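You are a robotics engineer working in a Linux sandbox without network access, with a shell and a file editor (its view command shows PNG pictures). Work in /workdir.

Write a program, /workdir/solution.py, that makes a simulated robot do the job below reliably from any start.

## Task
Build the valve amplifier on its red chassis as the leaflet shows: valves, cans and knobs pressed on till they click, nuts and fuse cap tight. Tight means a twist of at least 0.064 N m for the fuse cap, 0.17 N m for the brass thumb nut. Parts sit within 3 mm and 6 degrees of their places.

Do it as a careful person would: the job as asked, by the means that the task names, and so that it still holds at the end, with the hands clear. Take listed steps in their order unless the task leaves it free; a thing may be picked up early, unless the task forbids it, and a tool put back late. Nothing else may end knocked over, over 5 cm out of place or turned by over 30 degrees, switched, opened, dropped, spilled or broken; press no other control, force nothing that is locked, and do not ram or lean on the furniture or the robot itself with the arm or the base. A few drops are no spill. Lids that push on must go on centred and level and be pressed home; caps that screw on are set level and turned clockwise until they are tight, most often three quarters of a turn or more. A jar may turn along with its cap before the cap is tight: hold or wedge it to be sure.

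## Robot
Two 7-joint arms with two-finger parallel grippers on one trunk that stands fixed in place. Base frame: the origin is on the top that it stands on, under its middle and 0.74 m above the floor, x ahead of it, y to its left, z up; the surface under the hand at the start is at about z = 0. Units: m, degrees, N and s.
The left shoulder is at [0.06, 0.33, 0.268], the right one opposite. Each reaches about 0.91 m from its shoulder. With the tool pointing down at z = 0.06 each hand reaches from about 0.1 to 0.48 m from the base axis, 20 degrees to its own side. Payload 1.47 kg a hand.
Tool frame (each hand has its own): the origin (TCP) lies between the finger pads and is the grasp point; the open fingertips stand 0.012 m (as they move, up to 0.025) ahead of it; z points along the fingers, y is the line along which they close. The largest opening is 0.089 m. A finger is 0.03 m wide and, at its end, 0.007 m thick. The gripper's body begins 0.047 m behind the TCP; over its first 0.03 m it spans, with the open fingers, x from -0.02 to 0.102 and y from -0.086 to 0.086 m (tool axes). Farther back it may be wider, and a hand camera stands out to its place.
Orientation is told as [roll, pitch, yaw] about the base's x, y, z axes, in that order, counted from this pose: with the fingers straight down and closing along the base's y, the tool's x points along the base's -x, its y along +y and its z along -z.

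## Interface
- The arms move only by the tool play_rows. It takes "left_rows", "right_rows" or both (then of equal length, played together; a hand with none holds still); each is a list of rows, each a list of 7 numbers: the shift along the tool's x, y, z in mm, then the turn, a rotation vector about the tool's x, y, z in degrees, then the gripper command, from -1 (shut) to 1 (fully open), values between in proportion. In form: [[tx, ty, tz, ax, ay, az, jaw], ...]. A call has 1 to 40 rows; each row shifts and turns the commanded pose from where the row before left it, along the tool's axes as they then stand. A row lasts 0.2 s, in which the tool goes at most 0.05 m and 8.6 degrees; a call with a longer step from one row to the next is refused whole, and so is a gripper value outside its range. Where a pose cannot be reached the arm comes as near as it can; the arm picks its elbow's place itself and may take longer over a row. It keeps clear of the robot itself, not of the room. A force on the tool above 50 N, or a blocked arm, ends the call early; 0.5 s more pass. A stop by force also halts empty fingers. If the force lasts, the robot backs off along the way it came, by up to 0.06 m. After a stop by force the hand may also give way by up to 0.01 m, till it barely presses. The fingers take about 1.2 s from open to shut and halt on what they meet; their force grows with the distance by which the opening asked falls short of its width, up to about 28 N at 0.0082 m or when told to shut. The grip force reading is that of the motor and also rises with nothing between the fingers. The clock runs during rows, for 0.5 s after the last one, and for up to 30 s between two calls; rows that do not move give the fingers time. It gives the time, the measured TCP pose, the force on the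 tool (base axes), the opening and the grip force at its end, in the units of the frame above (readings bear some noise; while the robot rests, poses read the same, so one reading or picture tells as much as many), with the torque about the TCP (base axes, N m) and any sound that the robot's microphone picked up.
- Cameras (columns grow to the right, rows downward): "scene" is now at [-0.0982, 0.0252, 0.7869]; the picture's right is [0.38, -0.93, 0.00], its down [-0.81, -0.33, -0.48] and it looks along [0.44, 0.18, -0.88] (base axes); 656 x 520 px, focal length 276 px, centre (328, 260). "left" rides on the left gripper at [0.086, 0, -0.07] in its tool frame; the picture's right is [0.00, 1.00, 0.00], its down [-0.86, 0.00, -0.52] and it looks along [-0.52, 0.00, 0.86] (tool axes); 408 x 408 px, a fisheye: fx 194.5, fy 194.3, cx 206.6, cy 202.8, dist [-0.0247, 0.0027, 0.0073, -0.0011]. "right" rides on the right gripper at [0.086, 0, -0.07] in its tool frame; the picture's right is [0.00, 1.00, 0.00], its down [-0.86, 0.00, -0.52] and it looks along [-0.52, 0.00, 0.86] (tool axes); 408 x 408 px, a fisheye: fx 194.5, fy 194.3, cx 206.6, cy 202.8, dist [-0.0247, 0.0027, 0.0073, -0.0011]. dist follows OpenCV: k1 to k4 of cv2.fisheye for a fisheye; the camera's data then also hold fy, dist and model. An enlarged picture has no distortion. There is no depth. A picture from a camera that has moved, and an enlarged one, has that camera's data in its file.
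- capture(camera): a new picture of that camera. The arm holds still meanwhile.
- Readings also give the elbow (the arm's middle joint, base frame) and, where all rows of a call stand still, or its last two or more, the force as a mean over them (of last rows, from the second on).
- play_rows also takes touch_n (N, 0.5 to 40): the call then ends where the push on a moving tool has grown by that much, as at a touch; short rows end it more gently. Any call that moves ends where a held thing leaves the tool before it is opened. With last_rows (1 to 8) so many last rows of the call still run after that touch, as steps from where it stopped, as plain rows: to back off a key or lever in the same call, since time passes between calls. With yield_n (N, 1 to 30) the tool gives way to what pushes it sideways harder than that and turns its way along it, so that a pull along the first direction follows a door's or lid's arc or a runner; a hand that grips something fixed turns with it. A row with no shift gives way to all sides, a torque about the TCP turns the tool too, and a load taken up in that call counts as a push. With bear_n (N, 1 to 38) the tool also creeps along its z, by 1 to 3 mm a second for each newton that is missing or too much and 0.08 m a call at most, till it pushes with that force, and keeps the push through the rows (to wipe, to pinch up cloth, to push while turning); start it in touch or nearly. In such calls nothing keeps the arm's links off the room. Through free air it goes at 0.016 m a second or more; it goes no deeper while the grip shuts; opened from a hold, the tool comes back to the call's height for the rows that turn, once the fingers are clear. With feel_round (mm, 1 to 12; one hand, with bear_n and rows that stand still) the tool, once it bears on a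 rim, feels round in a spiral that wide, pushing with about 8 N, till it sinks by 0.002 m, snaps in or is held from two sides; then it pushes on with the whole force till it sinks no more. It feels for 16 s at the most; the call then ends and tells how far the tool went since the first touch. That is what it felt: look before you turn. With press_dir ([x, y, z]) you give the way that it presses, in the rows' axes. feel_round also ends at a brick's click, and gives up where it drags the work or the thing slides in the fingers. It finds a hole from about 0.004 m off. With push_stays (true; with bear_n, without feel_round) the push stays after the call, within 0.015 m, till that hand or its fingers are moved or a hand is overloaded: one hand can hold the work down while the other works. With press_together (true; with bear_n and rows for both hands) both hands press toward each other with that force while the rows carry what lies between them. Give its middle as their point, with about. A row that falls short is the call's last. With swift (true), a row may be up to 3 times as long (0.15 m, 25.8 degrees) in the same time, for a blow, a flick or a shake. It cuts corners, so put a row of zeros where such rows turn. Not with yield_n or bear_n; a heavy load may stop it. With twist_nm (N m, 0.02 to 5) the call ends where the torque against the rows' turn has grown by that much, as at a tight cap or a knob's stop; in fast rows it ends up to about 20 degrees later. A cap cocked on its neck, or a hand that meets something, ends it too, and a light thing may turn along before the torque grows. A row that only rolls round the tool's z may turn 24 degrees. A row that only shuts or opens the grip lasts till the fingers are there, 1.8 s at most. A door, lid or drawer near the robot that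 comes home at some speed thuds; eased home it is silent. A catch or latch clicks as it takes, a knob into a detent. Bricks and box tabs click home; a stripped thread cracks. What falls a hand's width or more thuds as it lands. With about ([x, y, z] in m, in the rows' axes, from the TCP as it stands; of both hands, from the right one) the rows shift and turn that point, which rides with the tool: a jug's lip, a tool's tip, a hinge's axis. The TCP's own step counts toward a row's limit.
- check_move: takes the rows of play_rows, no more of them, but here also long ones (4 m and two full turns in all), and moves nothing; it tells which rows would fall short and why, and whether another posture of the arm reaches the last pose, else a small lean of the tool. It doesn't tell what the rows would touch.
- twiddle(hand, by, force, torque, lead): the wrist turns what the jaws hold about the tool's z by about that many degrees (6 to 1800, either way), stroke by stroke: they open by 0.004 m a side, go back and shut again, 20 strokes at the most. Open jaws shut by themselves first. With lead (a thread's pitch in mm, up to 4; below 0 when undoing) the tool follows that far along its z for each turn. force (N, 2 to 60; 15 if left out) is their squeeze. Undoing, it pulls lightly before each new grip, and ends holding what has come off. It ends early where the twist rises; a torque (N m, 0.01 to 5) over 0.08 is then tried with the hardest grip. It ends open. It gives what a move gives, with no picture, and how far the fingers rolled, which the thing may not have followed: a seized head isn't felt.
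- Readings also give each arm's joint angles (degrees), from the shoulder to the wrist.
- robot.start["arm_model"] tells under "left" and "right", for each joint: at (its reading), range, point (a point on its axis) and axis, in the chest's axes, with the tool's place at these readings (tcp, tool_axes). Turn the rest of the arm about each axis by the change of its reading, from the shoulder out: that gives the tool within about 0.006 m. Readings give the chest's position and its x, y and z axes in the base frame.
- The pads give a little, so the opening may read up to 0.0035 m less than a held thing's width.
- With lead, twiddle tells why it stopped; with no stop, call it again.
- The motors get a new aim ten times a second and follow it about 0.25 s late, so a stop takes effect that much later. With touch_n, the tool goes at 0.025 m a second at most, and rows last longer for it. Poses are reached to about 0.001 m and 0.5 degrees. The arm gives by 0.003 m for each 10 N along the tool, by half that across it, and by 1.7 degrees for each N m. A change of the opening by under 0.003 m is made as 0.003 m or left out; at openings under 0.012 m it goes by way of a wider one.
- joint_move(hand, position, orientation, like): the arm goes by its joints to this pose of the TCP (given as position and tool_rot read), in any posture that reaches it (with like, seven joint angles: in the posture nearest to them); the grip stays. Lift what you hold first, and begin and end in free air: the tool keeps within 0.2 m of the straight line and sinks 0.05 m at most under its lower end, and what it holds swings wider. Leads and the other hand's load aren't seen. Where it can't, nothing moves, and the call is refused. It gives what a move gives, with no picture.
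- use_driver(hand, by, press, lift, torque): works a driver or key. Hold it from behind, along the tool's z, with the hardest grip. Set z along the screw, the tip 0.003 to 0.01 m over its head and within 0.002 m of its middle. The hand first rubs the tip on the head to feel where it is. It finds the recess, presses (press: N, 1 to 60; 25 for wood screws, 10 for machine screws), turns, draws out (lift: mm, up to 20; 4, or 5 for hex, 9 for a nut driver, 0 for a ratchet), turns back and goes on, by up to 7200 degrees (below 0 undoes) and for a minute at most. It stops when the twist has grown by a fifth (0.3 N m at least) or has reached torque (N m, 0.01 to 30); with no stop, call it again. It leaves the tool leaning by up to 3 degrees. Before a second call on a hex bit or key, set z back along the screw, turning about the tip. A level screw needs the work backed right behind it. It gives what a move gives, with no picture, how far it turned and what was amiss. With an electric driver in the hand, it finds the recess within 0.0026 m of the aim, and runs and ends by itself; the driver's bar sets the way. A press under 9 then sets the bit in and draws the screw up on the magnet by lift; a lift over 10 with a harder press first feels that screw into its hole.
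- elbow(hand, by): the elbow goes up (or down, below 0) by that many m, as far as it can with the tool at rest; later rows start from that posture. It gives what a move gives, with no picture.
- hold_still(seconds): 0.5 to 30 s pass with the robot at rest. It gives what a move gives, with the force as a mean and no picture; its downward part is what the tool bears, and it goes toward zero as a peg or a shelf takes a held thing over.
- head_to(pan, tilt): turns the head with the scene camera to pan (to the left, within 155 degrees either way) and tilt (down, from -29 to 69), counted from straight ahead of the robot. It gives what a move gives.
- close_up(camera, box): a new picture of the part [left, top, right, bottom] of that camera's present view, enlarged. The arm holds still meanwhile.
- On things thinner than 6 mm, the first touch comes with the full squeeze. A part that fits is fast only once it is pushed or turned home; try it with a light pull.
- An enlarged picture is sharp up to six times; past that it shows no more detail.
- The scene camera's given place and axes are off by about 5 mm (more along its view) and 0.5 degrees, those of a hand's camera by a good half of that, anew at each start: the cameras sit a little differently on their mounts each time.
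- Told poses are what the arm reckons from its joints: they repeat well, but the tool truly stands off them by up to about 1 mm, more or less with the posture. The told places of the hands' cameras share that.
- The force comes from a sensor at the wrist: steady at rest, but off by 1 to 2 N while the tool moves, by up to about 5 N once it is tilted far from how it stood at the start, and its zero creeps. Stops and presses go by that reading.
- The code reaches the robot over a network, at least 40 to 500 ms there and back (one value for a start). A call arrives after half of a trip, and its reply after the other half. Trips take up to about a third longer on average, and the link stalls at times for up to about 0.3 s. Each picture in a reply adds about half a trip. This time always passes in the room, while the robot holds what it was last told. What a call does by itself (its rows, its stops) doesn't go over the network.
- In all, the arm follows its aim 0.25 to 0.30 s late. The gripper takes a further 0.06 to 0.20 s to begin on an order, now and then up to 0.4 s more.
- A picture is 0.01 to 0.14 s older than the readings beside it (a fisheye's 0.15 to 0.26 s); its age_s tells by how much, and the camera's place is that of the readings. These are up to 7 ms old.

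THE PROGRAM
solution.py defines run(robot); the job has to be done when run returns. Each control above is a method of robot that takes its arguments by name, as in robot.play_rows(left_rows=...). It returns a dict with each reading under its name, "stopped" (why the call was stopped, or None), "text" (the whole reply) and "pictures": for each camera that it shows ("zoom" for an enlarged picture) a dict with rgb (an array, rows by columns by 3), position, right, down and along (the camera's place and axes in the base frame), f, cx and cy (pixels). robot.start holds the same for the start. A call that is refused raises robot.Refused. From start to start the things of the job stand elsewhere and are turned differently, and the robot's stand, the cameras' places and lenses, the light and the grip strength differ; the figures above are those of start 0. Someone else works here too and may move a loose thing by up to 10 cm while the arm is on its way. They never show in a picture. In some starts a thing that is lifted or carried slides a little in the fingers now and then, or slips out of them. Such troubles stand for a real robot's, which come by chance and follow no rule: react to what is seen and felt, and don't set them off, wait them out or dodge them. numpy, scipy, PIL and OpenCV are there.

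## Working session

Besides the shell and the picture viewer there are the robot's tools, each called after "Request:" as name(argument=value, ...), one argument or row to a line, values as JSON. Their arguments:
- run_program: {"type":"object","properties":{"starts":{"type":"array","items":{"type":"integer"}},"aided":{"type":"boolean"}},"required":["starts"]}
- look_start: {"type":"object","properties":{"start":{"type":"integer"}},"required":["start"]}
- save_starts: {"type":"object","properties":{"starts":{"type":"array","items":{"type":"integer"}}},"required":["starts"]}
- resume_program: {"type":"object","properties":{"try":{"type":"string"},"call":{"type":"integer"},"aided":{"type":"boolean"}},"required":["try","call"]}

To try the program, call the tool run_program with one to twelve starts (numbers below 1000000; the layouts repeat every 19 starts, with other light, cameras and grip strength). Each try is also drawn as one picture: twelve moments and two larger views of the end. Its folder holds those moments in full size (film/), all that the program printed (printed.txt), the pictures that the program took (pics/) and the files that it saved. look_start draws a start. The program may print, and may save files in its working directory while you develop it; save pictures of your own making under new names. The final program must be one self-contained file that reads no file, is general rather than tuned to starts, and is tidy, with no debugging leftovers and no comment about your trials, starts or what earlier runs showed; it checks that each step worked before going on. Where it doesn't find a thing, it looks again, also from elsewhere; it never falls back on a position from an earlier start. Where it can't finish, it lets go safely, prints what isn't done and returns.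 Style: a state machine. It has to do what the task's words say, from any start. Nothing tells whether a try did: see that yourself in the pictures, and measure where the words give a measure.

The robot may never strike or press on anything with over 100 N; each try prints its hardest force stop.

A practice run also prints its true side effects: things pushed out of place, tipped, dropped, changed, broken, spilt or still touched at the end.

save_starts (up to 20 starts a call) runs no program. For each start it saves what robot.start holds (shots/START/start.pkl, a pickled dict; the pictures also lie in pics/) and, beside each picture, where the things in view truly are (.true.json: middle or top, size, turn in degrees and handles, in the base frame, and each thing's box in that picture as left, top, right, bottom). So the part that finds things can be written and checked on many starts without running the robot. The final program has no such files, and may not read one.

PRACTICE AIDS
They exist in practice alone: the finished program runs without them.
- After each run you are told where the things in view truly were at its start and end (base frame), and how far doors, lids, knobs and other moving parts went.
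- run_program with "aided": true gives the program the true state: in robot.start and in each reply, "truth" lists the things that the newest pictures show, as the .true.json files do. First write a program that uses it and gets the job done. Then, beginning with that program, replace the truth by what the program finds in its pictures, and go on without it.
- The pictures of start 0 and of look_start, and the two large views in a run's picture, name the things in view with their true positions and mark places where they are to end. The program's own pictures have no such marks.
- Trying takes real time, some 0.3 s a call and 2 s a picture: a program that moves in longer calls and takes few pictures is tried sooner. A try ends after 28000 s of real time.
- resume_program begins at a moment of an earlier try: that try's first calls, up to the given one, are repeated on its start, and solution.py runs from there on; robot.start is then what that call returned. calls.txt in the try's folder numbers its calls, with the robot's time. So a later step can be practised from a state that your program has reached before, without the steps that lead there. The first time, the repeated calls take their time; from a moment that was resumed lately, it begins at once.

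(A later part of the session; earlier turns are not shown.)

```bash
cd /workdir/dev; wc -l src/*; cat src/70_job.py
```

```text
   145 src/00_head.py
   252 src/10_robot.py
   128 src/20_chassis.py
   214 src/30_parts.py
   255 src/35_vision.py
   147 src/40_bench.py
   251 src/50_motion.py
   138 src/55_eyes.py
   347 src/60_plan.py
   434 src/70_job.py
  2311 total


# ---------------------------------------------------------------------------------------------- the state machine

class State(Enum):
    """Each state is carried out by the method of Job that has its name, which gives the next state."""
    SURVEY = auto()
    CHOOSE = auto()
    SEARCH = auto()
    INSPECT = auto()
    PICK = auto()
    CLEAR_WAY = auto()
    DRAG = auto()
    DECIDE = auto()
    PASS_OVER = auto()
    PUT_DOWN = auto()
    FIT = auto()
    TIGHTEN = auto()
    RECOVER = auto()
    FINISH = auto()
    DONE = auto()


PATIENCE = 14   # setbacks in one step before the job is given up
SURVEYED = (RECTIFIER, POWER_VALVE, SMALL_VALVE, CAN, GUARD, NUT, CAP, KNOB)


class Job:
    def __init__(self, robot):
        self.rig = Rig(robot)
        self.bench = Bench(self.rig.arms.values())
        self.mover = Mover(self.rig, self.bench)
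        self.eyes = Eyes(self.rig, self.bench, self.mover)
        self.to_do = list(LEAFLET)
        self.surveyed = False
        self.setbacks = 0             # in this step
        self.misses = 0               # tries at fitting the part or passing it on since this hand took it
        self.planner = None
        self.part = None              # the loose part that is being gone for
        self.hand = self.hold = None  # who holds it, and how
        self.last_seen = None         # where a part went missing
        self.places = []              # where a missing part is yet to be looked for

    def run(self):
        state = State.SURVEY
        while state is not State.DONE:
            try:
                state = getattr(self, state.name.lower())()
            except (Setback, ValueError, cv2.error) as setback:
                self.setbacks += 1
                print(f"{self.to_do[0].name if self.to_do else 'finish'}: {setback}")
                state = State.RECOVER if self.setbacks < PATIENCE + 4 else State.DONE
        print("Not done: " + ", ".join(step.name for step in self.to_do) if self.to_do else "The amplifier is built.")

    # ------------------------------------------------------------------ holding and letting go

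    def take(self, hand, hold):
        self.hand, self.hold = hand, hold
        self.mover.load[hand] = hold.skin()

    def grips(self, hand, width):
        return -0.005 < self.rig.opening(hand) - width < 0.003

    def check_grip(self):
        if not self.grips(self.hand, self.hold.width):
            raise Setback("the part has slipped")

    def look_at_hold(self):
        """Checks the grip and how the part lies in it. Gives the distance by which the part has slid."""
        self.check_grip()
        before = self.hold.centre
        self.take(self.hand, self.eyes.check_hold(self.hand, self.hold))
        return np.linalg.norm(self.hold.centre - before)

    def let_go(self):
        self.rig.grip(self.hand, min(max(self.hold.width, self.rig.opening(self.hand)) + RELEASE, FULL_OPENING))
        self.mover.load[self.hand], self.hold = NO_POINTS, None

    def step_done(self):
        self.to_do.pop(0)
        self.setbacks, self.planner, self.last_seen, self.places, self.bench.strictness = 0, None, None, [], 1
        return State.CHOOSE

    # ------------------------------------------------------------------ finding

    def survey(self):
        sightings = [self.eyes.find_chassis()]
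        for side in SIDES:
            self.eyes.calibrate(nearer_hand(side), sightings)
            self.eyes.survey(side, 0.22, SURVEYED)
        self.bench.loose += self.bench.in_stands(FUSE)
        self.surveyed, self.setbacks = True, 0
        return State.CHOOSE

    def choose(self):
        if not self.to_do:
            return State.FINISH
        step = self.to_do[0]
        if self.planner is None or self.planner.step is not step:
            self.planner = Planner(self.rig, self.bench, self.mover, step.kind, step)
        if step in self.bench.fitted:
            return State.TIGHTEN
        alike = [part for part in self.bench.loose if part.kind is step.kind]
        if not alike or len(alike) < self.bench.needed(step.kind) and (self.places or self.last_seen is not None):
            return State.SEARCH
        self.part = max(alike, key=lambda part: part.score + 0.5 * self.bench.over_deck(part.centre))
        return State.INSPECT

    def search(self):
        """Looks for a missing part in one more place: near where it was last, then all over, from new sides each time."""
        bench, kind = self.bench, self.to_do[0].kind
        if not self.places:
            if self.last_seen is None:
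                bench.mistaken, bench.strictness = [], max(0.7, bench.strictness - 0.1)
            self.places = [(side, 0.22) for side in (*SIDES, MIDDLE)] + [(bench.chassis.at([0, 0, z + 1]), 0.15) for z in (DECK, TOPS)]
            if self.last_seen is not None:
                self.places.sort(key=lambda place: np.linalg.norm((place[0] - self.last_seen)[:2]))
                self.places.insert(2 * bench.over_deck(self.last_seen), (self.last_seen * [1, 1, 0], 0.13))
            self.places += [(place, 0.22) for place in OUTSKIRTS]
            self.last_seen = None
        self.eyes.survey(*self.places.pop(0), [kind], 60 * self.setbacks)
        if not self.places and not any(part.kind is kind for part in bench.loose):
            raise Setback(f"no {kind.name} was found")
        return State.CHOOSE

    def inspect(self):
        seen = self.eyes.inspect(self.part)
        if seen is None:
            self.last_seen = self.part.centre
            return State.CHOOSE
        moved, self.part = np.linalg.norm(seen.centre - self.part.centre), seen
        return State.PICK if moved < 0.015 else State.INSPECT

    # ------------------------------------------------------------------ handling

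    def pick(self):
        rig, part = self.rig, self.part
        for hand, hold, opening, pose in itertools.islice(self.planner.picks(part), 8):
            self.mover.make_room(hand, part.centre)
            rig.jaws[hand] = opening
            up = upward(pose[1])
            hover = lifted(pose, (part.skin() @ up).max() + 0.012 - (placed(finger_points(opening), *pose) @ up).min())
            if self.mover.go(hand, hover, [pose, lifted(pose, 0.05)]):
                break
        else:
            return State.CLEAR_WAY
        self.planner.tried.append(pose)
        if short := self.mover.feel_way(hand, pose):
            if short > 0.003:
                raise Setback("the fingers met something on their way to the part")
            rig.shift(hand, MM * UP)
        rig.grip(hand, 0)
        if not self.grips(hand, hold.width):
            part.score = part.kind.sure
            raise Setback("the fingers did not close on the part as they should")
        self.bench.loose.remove(part)
        self.misses, self.planner.origin = 0, self.planner.origin or part
        self.take(hand, hold.as_taken(part, *rig.pose(hand)))
        rig.shift(hand, 0.05 * UP)
        self.check_grip()
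        return State.DECIDE

    def clear_way(self):
        """Goes for the neighbour that keeps the fingers from the part, to use it or to put it aside."""
        bench, skin = self.bench, self.part.skin()
        everything = bench.loose
        for other in sorted(everything, key=lambda other: other.distance(skin).min()):
            if other is not self.part and other.distance(skin).min() < 0.05:
                bench.loose = [part for part in everything if part is not other]
                helps = any(self.planner.picks(self.part))
                bench.loose = everything
                if helps and self.setbacks < PATIENCE:
                    if other.kind is not self.part.kind:
                        self.planner = Planner(self.rig, bench, self.mover, other.kind)
                    self.part, self.setbacks = other, self.setbacks + 1
                    return State.INSPECT
        self.part.score, self.planner.leeway = self.part.kind.sure, min(self.planner.leeway + MM, 0.003)
        if self.planner.leeway > MM and self.setbacks < PATIENCE:
            return State.DRAG
        raise Setback(f"the fingers cannot get at the {self.part.kind.name}")

    def drag(self):
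        """Draws a part that the fingers cannot get round out into the open."""
        rig, part = self.rig, self.part
        for hand, pose, shift in self.planner.drags(part):
            self.mover.make_room(hand, part.centre)
            rig.jaws[hand] = 0
            if self.mover.go(hand, lifted(pose, 0.015), [pose, (pose[0] + shift, pose[1])]):
                break
        else:
            raise Setback(f"the {part.kind.name} cannot be drawn out")
        self.planner.tried.append(pose)
        self.mover.feel_way(hand, lifted(pose, -0.005))
        self.hand, (p, R) = hand, rig.pose(hand)
        self.press(3, rig.rows(hand, line((p, R), (p + shift, R), 0.003, 8)))
        rig.shift(hand, 0.05 * UP)
        part.centre = part.centre + 0.7 * shift
        self.setbacks += 1
        return State.INSPECT

    def decide(self):
        fitting = self.planner.fittings(self.hand, self.hold)[0]
        passing = self.planner.passing_costs(self.hand, self.hold[None]).min()
        if min(fitting, passing) > self.planner.putting_costs(self.hold) or self.misses >= 3 or self.setbacks >= PATIENCE:
            return State.PUT_DOWN
        return State.FIT if fitting <= passing else State.PASS_OVER

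    def pass_over(self):
        """The other hand takes the part by its top, so that it can hold it upright."""
        rig, giver, taker = self.rig, self.hand, OTHER[self.hand]
        self.misses += 1
        for hold, poses in itertools.islice(self.planner.handovers(giver, self.hold), 8):
            rig.jaws[taker] = hold.width + 0.024
            axis = poses[giver][1] @ self.hold.axis
            waiting = poses[taker][0] + 0.07 * axis, poses[taker][1]
            if (self.mover.go(giver, poses[giver], [drawn_back(poses[giver], 0.06)])
                    and self.mover.go(taker, waiting, [poses[taker]], meeting=True)):
                break
        else:
            self.planner.rule_out_passing(giver, self.hold)
            raise Setback("the hands found no way to meet")
        slid = self.look_at_hold()
        if slid > 0.007 or slid > 0.002 and hold.pad_span()[0] < self.hold.pad_span()[1] + 0.001:
            raise Setback("the part has slid in the fingers")
        part = self.hold.part(*rig.pose(giver))
        p, R = hold.aimed(poses[taker][1], part)
        rig.move(taker, p + (hold.kind.length / 2 - hold.pad_span()[0] + 0.008) * part.axis, R)
        if short := self.mover.feel_way(taker, (p, R)):
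            if short > 0.004:
                raise Setback("the second hand met something on its way to the part")
            rig.shift(taker, MM * part.axis)
        rig.grip(taker, 0)
        if not self.grips(taker, hold.width):
            raise Setback("the second hand did not get hold of the part")
        self.let_go()
        self.take(taker, hold.as_taken(part, *rig.pose(taker)))
        self.misses = 0
        rig.move(giver, *drawn_back(rig.pose(giver), 0.06))
        self.check_grip()
        return State.DECIDE

    def put_down(self):
        rig, hand = self.rig, self.hand
        for pose in itertools.islice(self.planner.resting_places(hand, self.hold), 12):
            if self.mover.go(hand, lifted(pose, 0.03), [pose]):
                break
        else:
            raise Setback("found nowhere to put the part down")
        self.planner.tried.append(pose)
        if self.mover.feel_way(hand, lifted(pose, -0.008)) > 0.02 and self.setbacks < PATIENCE:
            raise Setback("the part met something before it was down")
        self.bench.loose.append(replace(self.hold.part(*rig.pose(hand)), score=self.hold.kind.sure + 1))
        self.let_go()
        rig.move(hand, *lifted(rig.pose(hand), 0.05))
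        self.setbacks += 1
        return State.CHOOSE if self.setbacks < PATIENCE else State.FINISH

    # ------------------------------------------------------------------ fitting

    def fit(self):
        rig, hand, step = self.rig, self.hand, self.planner.step
        self.eyes.check_chassis(hand)
        self.mover.make_room(hand, self.bench.seated(step).centre)
        pose = self.reach_place()
        slid = self.look_at_hold()
        pose = self.hold.aimed(pose[1], self.bench.seated(step))
        if slid > 0.003 and not self.planner.has_room(hand, self.hold, pose):
            raise Setback("the part has slid in the fingers")
        self.mover.feel_way(hand, lifted(pose, step.hover - 0.016))
        self.misses, rig.clicked = self.misses + 1, False
        self.planner.tried.append(pose)
        if not step.clicks:
            self.press(3, [rig.row(hand)] * int(step.hover / 0.003))
        if step.clicks or self.above_seat() > 0.003:
            self.press(step.push, [rig.row(hand)] * 3, feel_round=4 if self.misses == 1 else 5)
        if step.kind is GUARD:
            self.swing_onto_studs()
        if not (self.clicks_home() if step.clicks else self.seated()):
            raise Setback("the part did not go home")
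        self.bench.fitted.append(step)
        self.planner.tried.clear()
        self.let_go()
        rig.shift(hand, 0.05 * UP)
        return State.TIGHTEN if step.twist else self.step_done()

    def reach_place(self):
        """Takes the part to just over its place, if need be by way of the parking place. Gives the tool's pose for the seat."""
        hand = self.hand
        for _ in range(2):
            for pose in self.planner.fittings(hand, self.hold)[1]:
                if self.mover.go(hand, lifted(pose, self.planner.step.hover), [lifted(pose, -0.003)]):
                    return pose
            self.mover.park(hand)
        self.planner.rule_out(hand, self.hold)
        raise Setback(f"the {hand} hand cannot get to the place")

    def press(self, force, rows, **options):
        down = [float(v) for v in -UP @ self.rig.pose(self.hand)[1]]
        return self.rig.play(self.hand, rows, bear_n=force, press_dir=down, **options)

    def above_seat(self):
        return self.hold.part(*self.rig.pose(self.hand)).centre[2] - self.planner.step.seat * MM

    def clicks_home(self):
        """Whether the part has clicked; if it is nearly home, it is pressed harder till it does."""
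        rig = self.rig
        if not rig.clicked and self.above_seat() < 0.007:
            self.press(38, [rig.row(self.hand)] * 10)
            rig.play(self.hand, [rig.row(self.hand)])
        return rig.clicked

    def seated(self):
        """Whether the held part is in its seat, as the hand feels or, as it may have slid, as the camera sees."""
        self.check_grip()
        seat = self.planner.step.seat
        return self.sits(self.hold, seat) or self.sits(self.eyes.check_hold(self.hand, self.hold), seat)

    def sits(self, hold, height):
        """Whether a part that is held so stands straight in its place, at this height in mm.
        The guard cannot go lower than its seat, so there it may well seem to."""
        part, seated = hold.part(*self.rig.pose(self.hand)), self.bench.seated(self.planner.step)
        return ((-0.01 if hold.kind is GUARD else -0.0035) < part.centre[2] - height * MM < 0.0035
                and np.linalg.norm((part.centre - seated.centre)[:2]) < 0.006 and abs(part.axis @ seated.axis) > 0.98)

    def swing_onto_studs(self):
        """With one end on its stud, the guard is swung to and fro about it till the other end drops too."""
        for post in POSTS:
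            if self.above_seat() > 0.003:
                self.swing(self.bench.chassis.at([*post, 0]), 0.2 * np.r_[1:4, 4:-5:-1, -2, 0], self.planner.step.push)

    def swing(self, pivot, angles, force, **options):
        return self.press(force, self.rig.rows(self.hand, swung(self.rig.pose(self.hand), pivot, angles)), **options)

    def reach_for_turning(self):
        """Puts open fingers round the part. Gives their hold on it, and where and how long their strokes are."""
        rig = self.rig
        self.eyes.check_chassis(self.hand)
        for hand, hold, start, angle in itertools.islice(self.planner.strokes(), 30):
            centre = hold.part(*start).centre
            self.mover.make_room(hand, centre)
            rig.jaws[hand] = hold.width + RELEASE
            if self.mover.go(hand, lifted(start, 0.025), swung(start, centre, np.linspace(0, angle, 4))):
                self.hand = hand
                self.planner.tried.append(start)
                if self.mover.feel_way(hand, start) > 0.003:
                    raise Setback("the fingers met something on their way to the part")
                return hold, start, angle
        raise Setback("no hand can get at the part to turn it")

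    def tighten(self):
        """Turns the part clockwise stroke by stroke, bearing lightly on it, till it is felt to stand the twist."""
        hold, start, angle = self.reach_for_turning()
        rig, hand, step = self.rig, self.hand, self.planner.step
        stiff, tight, total = False, False, 0
        while not tight and total < 3600:
            slack = self.twist(hold)
            rig.grip(hand, 0)
            if not self.grips(hand, hold.width):
                self.bench.fitted.remove(step)
                self.last_seen = rig.pose(hand)[0]
                raise Setback("the part is not in its place")
            if stiff:
                stiff, tight = False, self.winds_up(hold, min(angle, 30), slack + step.twist)
            else:
                angles = np.linspace(0, angle, int(angle / 8.3) + 2)[1:]
                stiff = self.swing(hold.part(*rig.pose(hand)).centre, angles, 4, twist_nm=step.twist)
            if not tight:
                start, turned = self.swing_back(hold, start, 22 if angle > 100 else 8)
                total += max(turned, 10)
        self.hold = hold
        home = tight and self.sits(self.eyes.check_hold(hand, hold), step.seat - step.thread)
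        self.let_go()
        rig.shift(hand, 0.04 * UP)
        if not home:
            raise Setback("the part is not screwed home")
        return self.step_done()

    def twist(self, hold):
        """The torque that the wrist reads about the axis of a part that is held so."""
        rig, R = self.rig, self.rig.pose(self.hand)[1]
        return (rig.torque(self.hand) @ R - np.cross(hold.centre, rig.force(self.hand) @ R)) @ hold.axis

    def winds_up(self, hold, angle, twist):
        """Turns on by little steps, for the angle at most. Tells whether the part then stands the twist at rest."""
        for _ in range(int(angle / 1.5)):
            pose = self.rig.pose(self.hand)
            self.rig.follow(self.hand, swung(pose, hold.part(*pose).centre, [1.5] * 3))
            if self.twist(hold) > twist:
                return True
        return False

    def swing_back(self, hold, start, pace):
        """Opens the fingers and takes them back to the start of a stroke, which is moved along their closing line
        to where the part has drawn them. Gives that start, and the angle of the stroke."""
        rig, hand = self.rig, self.hand
        p, R = rig.pose(hand)
        start = start[0] + R[:, 1] * ((hold.part(p, R).centre - hold.part(*start).centre) @ R[:, 1]), start[1]
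        turned = (bearing(start[1][:, 1]) - bearing(R[:, 1]) + 10) % 360 - 10
        rig.grip(hand, hold.width + RELEASE)
        angles = np.linspace(0, -turned, int(abs(turned) / pace) + 2)[1:]
        rig.follow(hand, swung(rig.pose(hand), hold.part(*rig.pose(hand)).centre, angles), swift=True)
        rig.move(hand, *start)
        return start, turned

    # ------------------------------------------------------------------ troubles, and the end

    def recover(self):
        """Frees both hands, and goes on from how things stand."""
        rig = self.rig
        if self.hold is not None and rig.opening(self.hand) < 0.0012:
            self.last_seen, self.places = rig.pose(self.hand)[0], []
            self.let_go()
        for hand in sorted(OTHER, key=lambda hand: hand == self.hand):
            if not self.mover.parked(hand):
                self.mover.back_off(hand)
        if self.surveyed and self.bench.lost and self.setbacks < PATIENCE:
            self.eyes.find_chassis()
        if self.hold is not None:
            if not self.grips(self.hand, self.hold.width):
                return State.PUT_DOWN
            self.look_at_hold()
            return State.DECIDE
        if self.setbacks >= PATIENCE or not self.to_do:
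            return State.FINISH
        return State.CHOOSE if self.surveyed else State.SURVEY

    def finish(self):
        for hand in OTHER:
            self.mover.park(hand)
        return State.DONE


def run(robot):
    Job(robot).run()
```

```bash
cd /workdir/dev; cat src/50_motion.py; cat src/40_bench.py
```

```text
# ---------------------------------------------------------------------------------------------- getting about

NO_POINTS = np.zeros((0, 3))
FAIRWAY = 0.32   # the x at which there is the most room between the robot and the back of the bench
TUCK = 25        # the first joint's angle in an arm that is tucked in


def stacked(poses):
    return np.array([p for p, _ in poses]), np.array([R for _, R in poses])


def upward(R):
    """The steepest way up that leads out between the fingers."""
    return unit(UP - R[..., 2:, 1] * R[..., 1])


def lifted(pose, by):
    return pose[0] + by * upward(pose[1]), pose[1]


def drawn_back(pose, by):
    return pose[0] - by * pose[1][:, 2], pose[1]


def swung(pose, pivot, angles):
    """The pose turned clockwise by each of the angles about an upright line."""
    return [(pivot + turn @ (pose[0] - pivot), turn @ pose[1]) for turn in rotation(-np.outer(angles, UP))]


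class Mover:
    """Takes the hands from place to place, clear of everything that is known to stand on the bench."""

    def __init__(self, rig, bench):
        self.rig, self.bench = rig, bench
        self.load = {hand: NO_POINTS for hand in OTHER}   # the skin of what each hand holds, in tool axes

    def park_pose(self, hand):
        direction, distance, height = PARK[hand]
        return self.rig.arms[hand].foot + distance * heading(direction) + height * UP, pointing_down(direction)

    def parked(self, hand):
        return np.linalg.norm(self.rig.pose(hand)[0] - self.park_pose(hand)[0]) < 0.02

    def parked_joints(self, hand, tucked=False):
        """An arm that is tucked in has its shoulder turned clockwise, so that its housing points away from the work."""
        q = self.rig.arms[hand].solve(*stacked([self.park_pose(hand)]))[0][0]
        if tucked:
            q[0], q[2] = TUCK, q[0] - TUCK
        return q

    def needs_tuck(self, hand, point):
        """Whether the point is so close to the other arm's foot that the hand only gets there with that arm tucked in."""
        return hand == "right" and np.linalg.norm((point - self.rig.arms["left"].foot)[:2]) < 0.21

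    def obstacles(self, hand, but=None, point=None):
        """What stands on the bench, and the other arm as it stands while the hand works (at the point)."""
        other, tucked = OTHER[hand], point is not None and self.needs_tuck(hand, point)
        q = self.rig.joints(other) if self.parked(other) and not tucked else self.parked_joints(other, tucked)
        return self.bench.solids(but) + self.rig.arms[other].links(q)

    def skin(self, hand):
        return np.vstack([hand_points(max(self.rig.jaws[hand], self.rig.opening(hand))), self.load[hand]])

    def sweep(self, hand, start, end):
        """Poses from one to another by way of evenly turning joints, which keeps within the joints' limits;
        but the way neither sags nor bulges toward the back of the bench."""
        arm = self.rig.arms[hand]
        q, ease = arm.solve(*stacked([start, end]))
        if ease[1] < -20:
            return None
        roll = self.rig.joints(hand)[6]
        q[0, 6] = roll + wrap(q[0, 6] - roll)
        for count in range(1, 80):
            share = np.linspace(0, 1, count + 1)
            p, R = arm.forward(q[0] + share[:, None] * (q[1] - q[0]))[:2]
            chord = np.linspace(p[0], p[-1], count + 1)
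            p[:, 0], p[:, 2] = np.minimum(p[:, 0], np.maximum(chord[:, 0], FAIRWAY)), np.maximum(p[:, 2], chord[:, 2])
            turns = np.linalg.norm(rotation_vector(R[1:] @ np.swapaxes(R[:-1], 1, 2)), axis=1)
            if np.linalg.norm(np.diff(p, axis=0), axis=1).max() < 0.075 and turns.max() < 20:
                return [*zip(p[1:-1], R[1:-1]), end]
        return None

    def raised(self, hand, pose, points, height):
        """The pose lifted until all the points are above the height, and drawn in as far as reach demands."""
        p, R = pose
        arm = self.rig.arms[hand]
        lift = max(0.0, height - placed(points, p, R)[:, 2].min())
        options = p + lift * UP + np.linspace(0, lift, 8)[:, None] * unit((arm.foot - p) * [1, 1, 0])
        ease = arm.solve(options, np.tile(R, (8, 1, 1)))[1]
        return options[np.argmax(ease > 0)], R

    def load_room(self, hand, poses):
        """The least room between a hand's load and the arms. The controller does not know of the load."""
        if not len(self.load[hand]):
            return np.inf
        arm, (p, R) = self.rig.arms[hand], stacked(poses)
        others = self.rig.arms[OTHER[hand]].links(self.rig.joints(OTHER[hand]))
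        return min(clearance(points, others + arm.links(q)[:2]).min()
                   for points, q in zip(placed(self.load[hand][::3], p, R), arm.solve(p, R)[0]))

    def route(self, hand, goal, beside=()):
        """A clear way to the goal (up, across and down, as low as the things on the bench allow), or None."""
        start, points, solids = self.rig.pose(hand), self.skin(hand), [*self.bench.solids(), *beside]
        at_ends = room(points, *stacked([start, goal]), solids).min() - 0.002
        for detour, height in itertools.product((0, 0.4, 1), (0.07, 0.12, 0.175, 0.22, 0.29)):
            high_start, high_goal = high = [self.raised(hand, pose, points, height) for pose in (start, goal)]
            wide_start, wide_goal = ((p + [detour * (FAIRWAY - p[0]), 0, 0], R) for p, R in high)
            across = self.sweep(hand, wide_start, wide_goal)
            if across is None:
                continue
            if detour:
                across = legs(high_start, [wide_start], 0.05) + across + legs(wide_goal, [high_goal], 0.05)
            level = [pose for a, b in itertools.pairwise([high_start, *across]) for pose in line(a, b, 0.02, 7)]
            upright = line(start, high_start, 0.015, 8) + line(high_goal, goal, 0.015, 8)
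            if (room(points, *stacked(level), solids).min() >= (0.012 if height < 0.175 else min(0.012, at_ends))
                    and room(points, *stacked(upright), solids).min() >= min(0.003, at_ends)
                    and self.load_room(hand, level + upright) >= min(0, self.load_room(hand, [start]) - 0.002)):
                up = legs(start, [high_start], 0.05) if high_start[0][2] > start[0][2] else []
                down = [high_goal] + line(high_goal, goal, 0.05, 8) if high_goal[0][2] > goal[0][2] else []
                return up + across + down + [goal]
        return None

    def drive(self, hand, path):
        stopped = self.rig.follow(hand, path, swift=True)
        p, R = self.rig.pose(hand)
        if stopped or np.linalg.norm(p - path[-1][0]) > 0.008 or np.abs(R - path[-1][1]).max() > 0.06:
            raise Setback(f"the {hand} hand did not get there: {stopped or 'out of reach'}")

    def hand_solids(self, hand):
        """Roughly the room that a hand and its load take up."""
        bunches = bunched(placed(self.skin(hand), *self.rig.pose(hand)))
        return [box((bunch.min(0) + bunch.max(0)) / 2, np.ptp(bunch, axis=0)) for bunch in bunches]

    def park(self, hand):
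        """Takes a hand to its parking place; from high up by its joints, if there is no other way."""
        if self.parked(hand):
            return
        rig, goal = self.rig, self.park_pose(hand)
        path = self.route(hand, goal, self.hand_solids(OTHER[hand]))
        if path and rig.reaches(hand, path):
            self.drive(hand, path)
        else:
            rig.move(hand, *self.raised(hand, rig.pose(hand), self.skin(hand), 0.22))
            rig.move_by_joints(hand, goal, self.parked_joints(hand))

    def set_posture(self, hand, tucked=False):
        """Puts a parked arm's joints in order; the controller lets the elbow wander as the hand goes about."""
        rig, q = self.rig, self.parked_joints(hand, tucked)
        sunk = rig.arms[hand].forward(q[None])[2][0, 3, 2] - rig.reading[hand + "_elbow"][2]
        if sunk > 0.03:
            rig.call("elbow", hand=hand, by=float(sunk))
        rig.move_by_joints(hand, rig.pose(hand), q)

    def make_room(self, hand, point):
        """Tucks the other arm in, if the hand is to work at a point that calls for it."""
        other = OTHER[hand]
        if self.needs_tuck(hand, point):
            self.park(other)
            if abs(self.rig.joints(other)[0] - TUCK) > 10:
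                self.set_posture(other, True)

    def go(self, hand, goal, later=(), meeting=False):
        """Takes a hand to its goal, if the arm can also go on from there through the later poses.
        The other hand is parked first, unless the two are meeting."""
        if not meeting:
            self.park(OTHER[hand])
        if self.parked(hand) and abs(self.rig.joints(hand)[2]) > 45:
            self.set_posture(hand)
        path = self.route(hand, goal, self.hand_solids(OTHER[hand]) if meeting else ())
        if path is None or not self.rig.reaches(hand, path + legs(path[-1], later)):
            return False
        self.drive(hand, path)
        return True

    def feel_way(self, hand, pose):
        """Goes straight to a pose, ready to stop at a touch. Gives the distance by which it fell short, if it did."""
        stopped = self.rig.move(hand, *pose, step=0.003, touch_n=4)
        short = np.linalg.norm(self.rig.pose(hand)[0] - pose[0])
        return short if stopped or short > 0.003 else 0.0

    def back_off(self, hand):
        """Frees a hand that has no load from what it may grip, and draws it back from the other hand;
        or takes a hand up from whatever it is close to."""
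        rig, empty = self.rig, not len(self.load[hand])
        if empty and rig.jaws[hand] == 0:
            rig.grip(hand, min(rig.opening(hand) + 0.008, FULL_OPENING))
        (p, R), points = rig.pose(hand), self.skin(hand)
        if np.linalg.norm(p - rig.pose(OTHER[hand])[0]) < 0.12:
            if empty:
                rig.move(hand, *drawn_back((p, R), 0.08))
        elif (room(points, p[None], R[None], self.bench.solids(), 0.03)[0] < 0.03
              and SHELF.distance(placed(points, p + 0.06 * UP, R)).min() > 0):
            rig.move(hand, *lifted((p, R), 0.06))

    def look_at(self, hand, marks, azimuth, slant, distance, facing=None, strict=4, field=56):
        """Points the hand down where its camera sees the marks from about this side, slant and distance.
        The stricter, the more of those it gives up to have every mark in sight and within the field (degrees)."""
        arm, camera = self.rig.arms[hand], self.rig.cameras[hand]
        facing = bearing(self.rig.pose(hand)[1][:, 0]) if facing is None else facing
        swing, steep, far, turn = grid(np.arange(-60, 61, 20.0), [2.2, 1, 0.6, 0.2, -1, -2.2], [1, 1.25, 1.6], np.arange(-180, 180, 20.0))
        slants = np.radians(slant * steep)[:, None]
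        eyes = marks.mean(0) + distance * far[:, None] * (np.sin(slants) * heading(azimuth + swing) + np.cos(slants) * UP)
        R = pointing_down(facing + turn)
        p = eyes - R @ camera.place
        points, solids, rays = self.skin(hand), self.obstacles(hand), unit((marks - eyes[:, None]) @ R)
        behind_hand = cKDTree(unit(points - camera.place)).query(rays)[0] < 0.05
        off_axis = angle_between(rays, camera.axes[:, 2])
        cost = (np.abs(swing) / 50 + 2 * np.abs(1 - steep) + 2 * (far - 1) + np.abs(turn) / 200 + shortfall(arm.solve(p, R)[1])
                + (strict * (behind_hand | (off_axis > field)) + (off_axis / 45) ** 3).mean(1))

        def hindrance(rows):
            sight = np.linspace(marks, eyes[rows, None], 40, axis=2)[:, :, 3:]
            blocked = clearance(sight, solids).min(2) < 0
            return strict * blocked.mean(1) + np.where(room(points, p[rows], R[rows], solids, 0.03) > 0.02, 0, np.inf)

        if not any(self.go(hand, (p[i], R[i])) for i, _ in itertools.islice(best_of(cost, p, R, hindrance), 12)):
            raise Setback("found nowhere to look from")


def room(points, p, R, solids, limit=0.015):
    """For each pose, how much room the bench top and the solids leave round the points (tool axes)."""
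    return np.minimum(gaps(points, p, R, solids, limit), (R[:, 2] @ points.T).min(1) + p[:, 2])


def best_of(cost, p, R, extra_cost):
    """Yields (index, total cost) of poses, best first. The extra cost, slow to work out, is only asked for
    where it can matter. A caller who asks for more did not like the last pose, so its likes are put back."""
    total, known = cost.astype(float), np.zeros(len(cost), bool)
    while len(total) and np.isfinite(total.min()):
        best = total.argmin()
        if known[best]:
            yield best, total[best]
            total += 0.7 * ((np.linalg.norm(p - p[best], axis=1) < 0.05) & (np.abs(R - R[best]).max((1, 2)) < 0.3))
            total[best] = np.inf
        else:
            rows = np.argsort(np.where(known, np.inf, total))[:min(60 + known.sum() // 2, 3000)]
            rows = rows[~known[rows] & np.isfinite(total[rows])]
            total[rows] += extra_cost(rows)
            known[rows] = True


def legs(start, poses, step=0.03):
    """Straight, unhurried legs through the poses, with a halt at the end of each."""
    return [pose for a, b in itertools.pairwise([start, *poses]) for pose in line(a, b, step, 8) + [b]]


def shortfall(ease):
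    """The cost of working near the limits of the joints."""
    return np.where(ease < 1, np.inf, np.maximum(0, 1 - ease / 12) ** 2)


# ---------------------------------------------------------------------------------------------- the job

@dataclass(frozen=True, eq=False)
class Step:
    """One part to be fitted. Heights are those of the part's centre, in mm."""
    name: str
    kind: Round | Plate
    site: tuple         # on the chassis
    entry: float        # the greatest height at which the part can meet something
    seat: float         # its height when it is home, or for a screwed part when its thread starts
    push: float         # N
    clicks: bool = False
    twist: float = 0.0  # N m, with a margin over what counts as tight
    thread: float = 0.0  # how far it goes down as it is screwed on

    @property
    def hover(self):
        """How far above its seat the part is held for a last look, in metres."""
        return (self.entry - self.seat + 20) * MM


LEAFLET = (Step("rectifier", RECTIFIER, (0, 55.5), 92, 82, 28, clicks=True),
           Step("first power valve", POWER_VALVE, (24.5, -5), 98, 88, 28, clicks=True),
           Step("second power valve", POWER_VALVE, (78, -5), 98, 88, 28, clicks=True),
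           Step("first small valve", SMALL_VALVE, (-80, -5), 83, 75, 28, clicks=True),
           Step("second small valve", SMALL_VALVE, (-35, -5), 83, 75, 28, clicks=True),
           Step("first can", CAN, (-80, -5), 137, 77, 28, clicks=True),
           Step("second can", CAN, (-35, -5), 137, 77, 28, clicks=True),
           Step("guard", GUARD, (0, -5), 156, 138, 6),
           Step("first nut", NUT, POSTS[0], 160, 154, 5, twist=0.25, thread=6),
           Step("second nut", NUT, POSTS[1], 160, 154, 5, twist=0.25, thread=6),
           Step("fuse", FUSE, (90, -58), 74, 61, 3),
           Step("fuse cap", CAP, (90, -58), 93, 69, 5, twist=0.12, thread=3),
           Step("middle knob", KNOB, DIALS[1], 70, 58, 32, clicks=True),
           Step("left knob", KNOB, DIALS[0], 70, 58, 32, clicks=True),
           Step("right knob", KNOB, DIALS[2], 70, 58, 32, clicks=True))

BACK_WALL = box([0.75, 0, 0.5], [0.3, 3, 1])
SHELF = box([0.65, 0, 0.8], [0.4, 3, 0.4])   # it overhangs the back of the bench


class Bench:
    """What is known to stand on the bench."""

    def __init__(self, arms):
        self.columns = [rod([0, 0, 0], [0, 0, 0.04], 0.06), MAST, *(arm.column() for arm in arms)]
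        self.chassis = self.leaflet = self.cloth = None
        self.lost = True     # whether the chassis has yet to be found, or found again
        self.boards = {}
        self.loose = []
        self.mistaken = []   # parts that a close look did not bear out
        self.strictness = 1  # the share of the usual agreement that is asked of a part; less for one that stays missing
        self.fitted = []     # the steps whose parts stand in their places

    def seated(self, step):
        axis = heading(self.chassis.yaw) if step.kind is GUARD else UP
        return Part(step.kind, self.chassis.at([*step.site, step.seat]), axis)

    def needed(self, kind):
        return sum(step.kind is kind for step in LEAFLET if step not in self.fitted)

    def standing(self, but=None):
        """The leaflet and the amplifier; room for them all over if they are yet to be found."""
        leaflet = self.leaflet or box([0.6, 0.19, 0.135], [0.28, 0.5, 0.27])
        if self.lost:
            return [leaflet, box([0.3, 0.2, 0.08], [0.4, 0.7, 0.16])]
        fitted = [self.seated(step) for step in self.fitted if step is not but]
        return [leaflet, *self.chassis.solids(), *(solid for part in fitted for solid in part.solids())]

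    def tall_solids(self, but=None):
        return self.columns + self.standing(but)

    def solids(self, but=None):
        """Everything, but for one loose part or the part of one step."""
        things = [*self.boards.values(), *(part for part in self.loose if part is not but)]
        return [BACK_WALL, SHELF, *self.tall_solids(but), *(solid for thing in things for solid in thing.solids()),
                *filter(None, [self.cloth])]

    def hides(self, centre, eye):
        """Whether the amplifier is in the way from an eye to a part."""
        return clearance(np.linspace(eye, centre, 40, axis=-2)[..., :30, :], self.tall_solids()).min(-1) < 0.001

    def in_stands(self, kind):
        """The places on the boards in which a part of the kind may have been left standing."""
        board, stands, foot = {FUSE: (VALVE_BOARD, slice(0, 1), 0.009), RECTIFIER: (VALVE_BOARD, slice(1, 4), 0.011),
                               POWER_VALVE: (VALVE_BOARD, slice(1, 4), 0.011),
                               SMALL_VALVE: (CAN_BOARD, slice(0, 2), 0.013)}.get(kind, (None, None, None))
        if board not in self.boards:
            return []
        return [Part(kind, stand.centre * [1, 1, 0] + (foot + kind.length / 2) * UP, UP, kind.sure)
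                for stand in self.boards[board].solids()[1:][stands]]

    def note_boards(self, patch):
        self.cloth = patch.cloth() or self.cloth
        for kind in BOARDS:
            board = patch.candidates(kind)[0]
            if board.score > kind.sure:
                self.boards[kind] = Part(kind, board.centre * [1, 1, 0] + BOARD / 2 * UP, heading(bearing(board.axis)))

    def over_deck(self, point):
        return point[2] > DECK * MM and self.chassis.solids()[0].distance(point * [1, 1, 0] + 0.02 * UP) < 0

    def patch(self, views, middle, half):
        """A patch of the bench, of the deck or of the top of what stands on the deck, by where its middle is."""
        _, body, *fixtures = self.standing()
        boards = [solid for board in self.boards.values() for solid in board.solids() if solid.half[1] > 0.05]
        if middle[2] > TOPS * MM:
            return Patch(views, middle, half, [*boards, body, *fixtures], self.columns)
        if self.over_deck(middle):
            return Patch(views, middle, half, [*boards, body], fixtures[:2] + self.columns)
        return Patch(views, middle, half, boards, [body, *self.columns])

    def believes(self, part):
        return part.score >= self.strictness * part.kind.sure

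    def note_parts(self, patch, kinds):
        """Replaces what is known of these kinds in a patch of the bench by what it shows."""
        found = []
        for kind in kinds:
            expected = [part for part in self.loose + self.in_stands(kind) if part.kind is kind and patch.holds(part)]
            found += patch.candidates(kind, expected)
        found = [part for part in found if not any(part.kind is other.kind and overlap(part, other) for other in self.mistaken)]
        kept = [part for part in self.loose if not (part.kind in kinds and patch.holds(part))]
        self.loose = []
        for part in sorted(found + kept, key=lambda part: part.kind.sure - part.score):
            alike = sum(other.kind is part.kind and other not in kept for other in self.loose)
            if (self.believes(part) and (part in kept or alike < self.needed(part.kind))
                    and not any(overlap(part, other) for other in self.loose)):
                self.loose.append(part)

    def note_again(self, part, found):
        """Replaces a part by the best of those that a close look found near it, and gives that; or None."""
        self.loose = [other for other in self.loose if other is not part]
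        for seen in found:
            if self.believes(seen) and (overlap(seen, part) or not any(overlap(seen, other) for other in self.loose)):
                self.loose.append(seen)
                return seen
        self.mistaken.append(part)
        return None


def overlap(a, b):
    """Whether two parts take up the same room, so that they cannot both be there."""
    def core(part):
        return part.centre + np.linspace(-0.4, 0.4, 9)[:, None] * part.kind.length * part.axis

    return min(a.distance(core(b)).min(), b.distance(core(a)).min()) < 0.002
```

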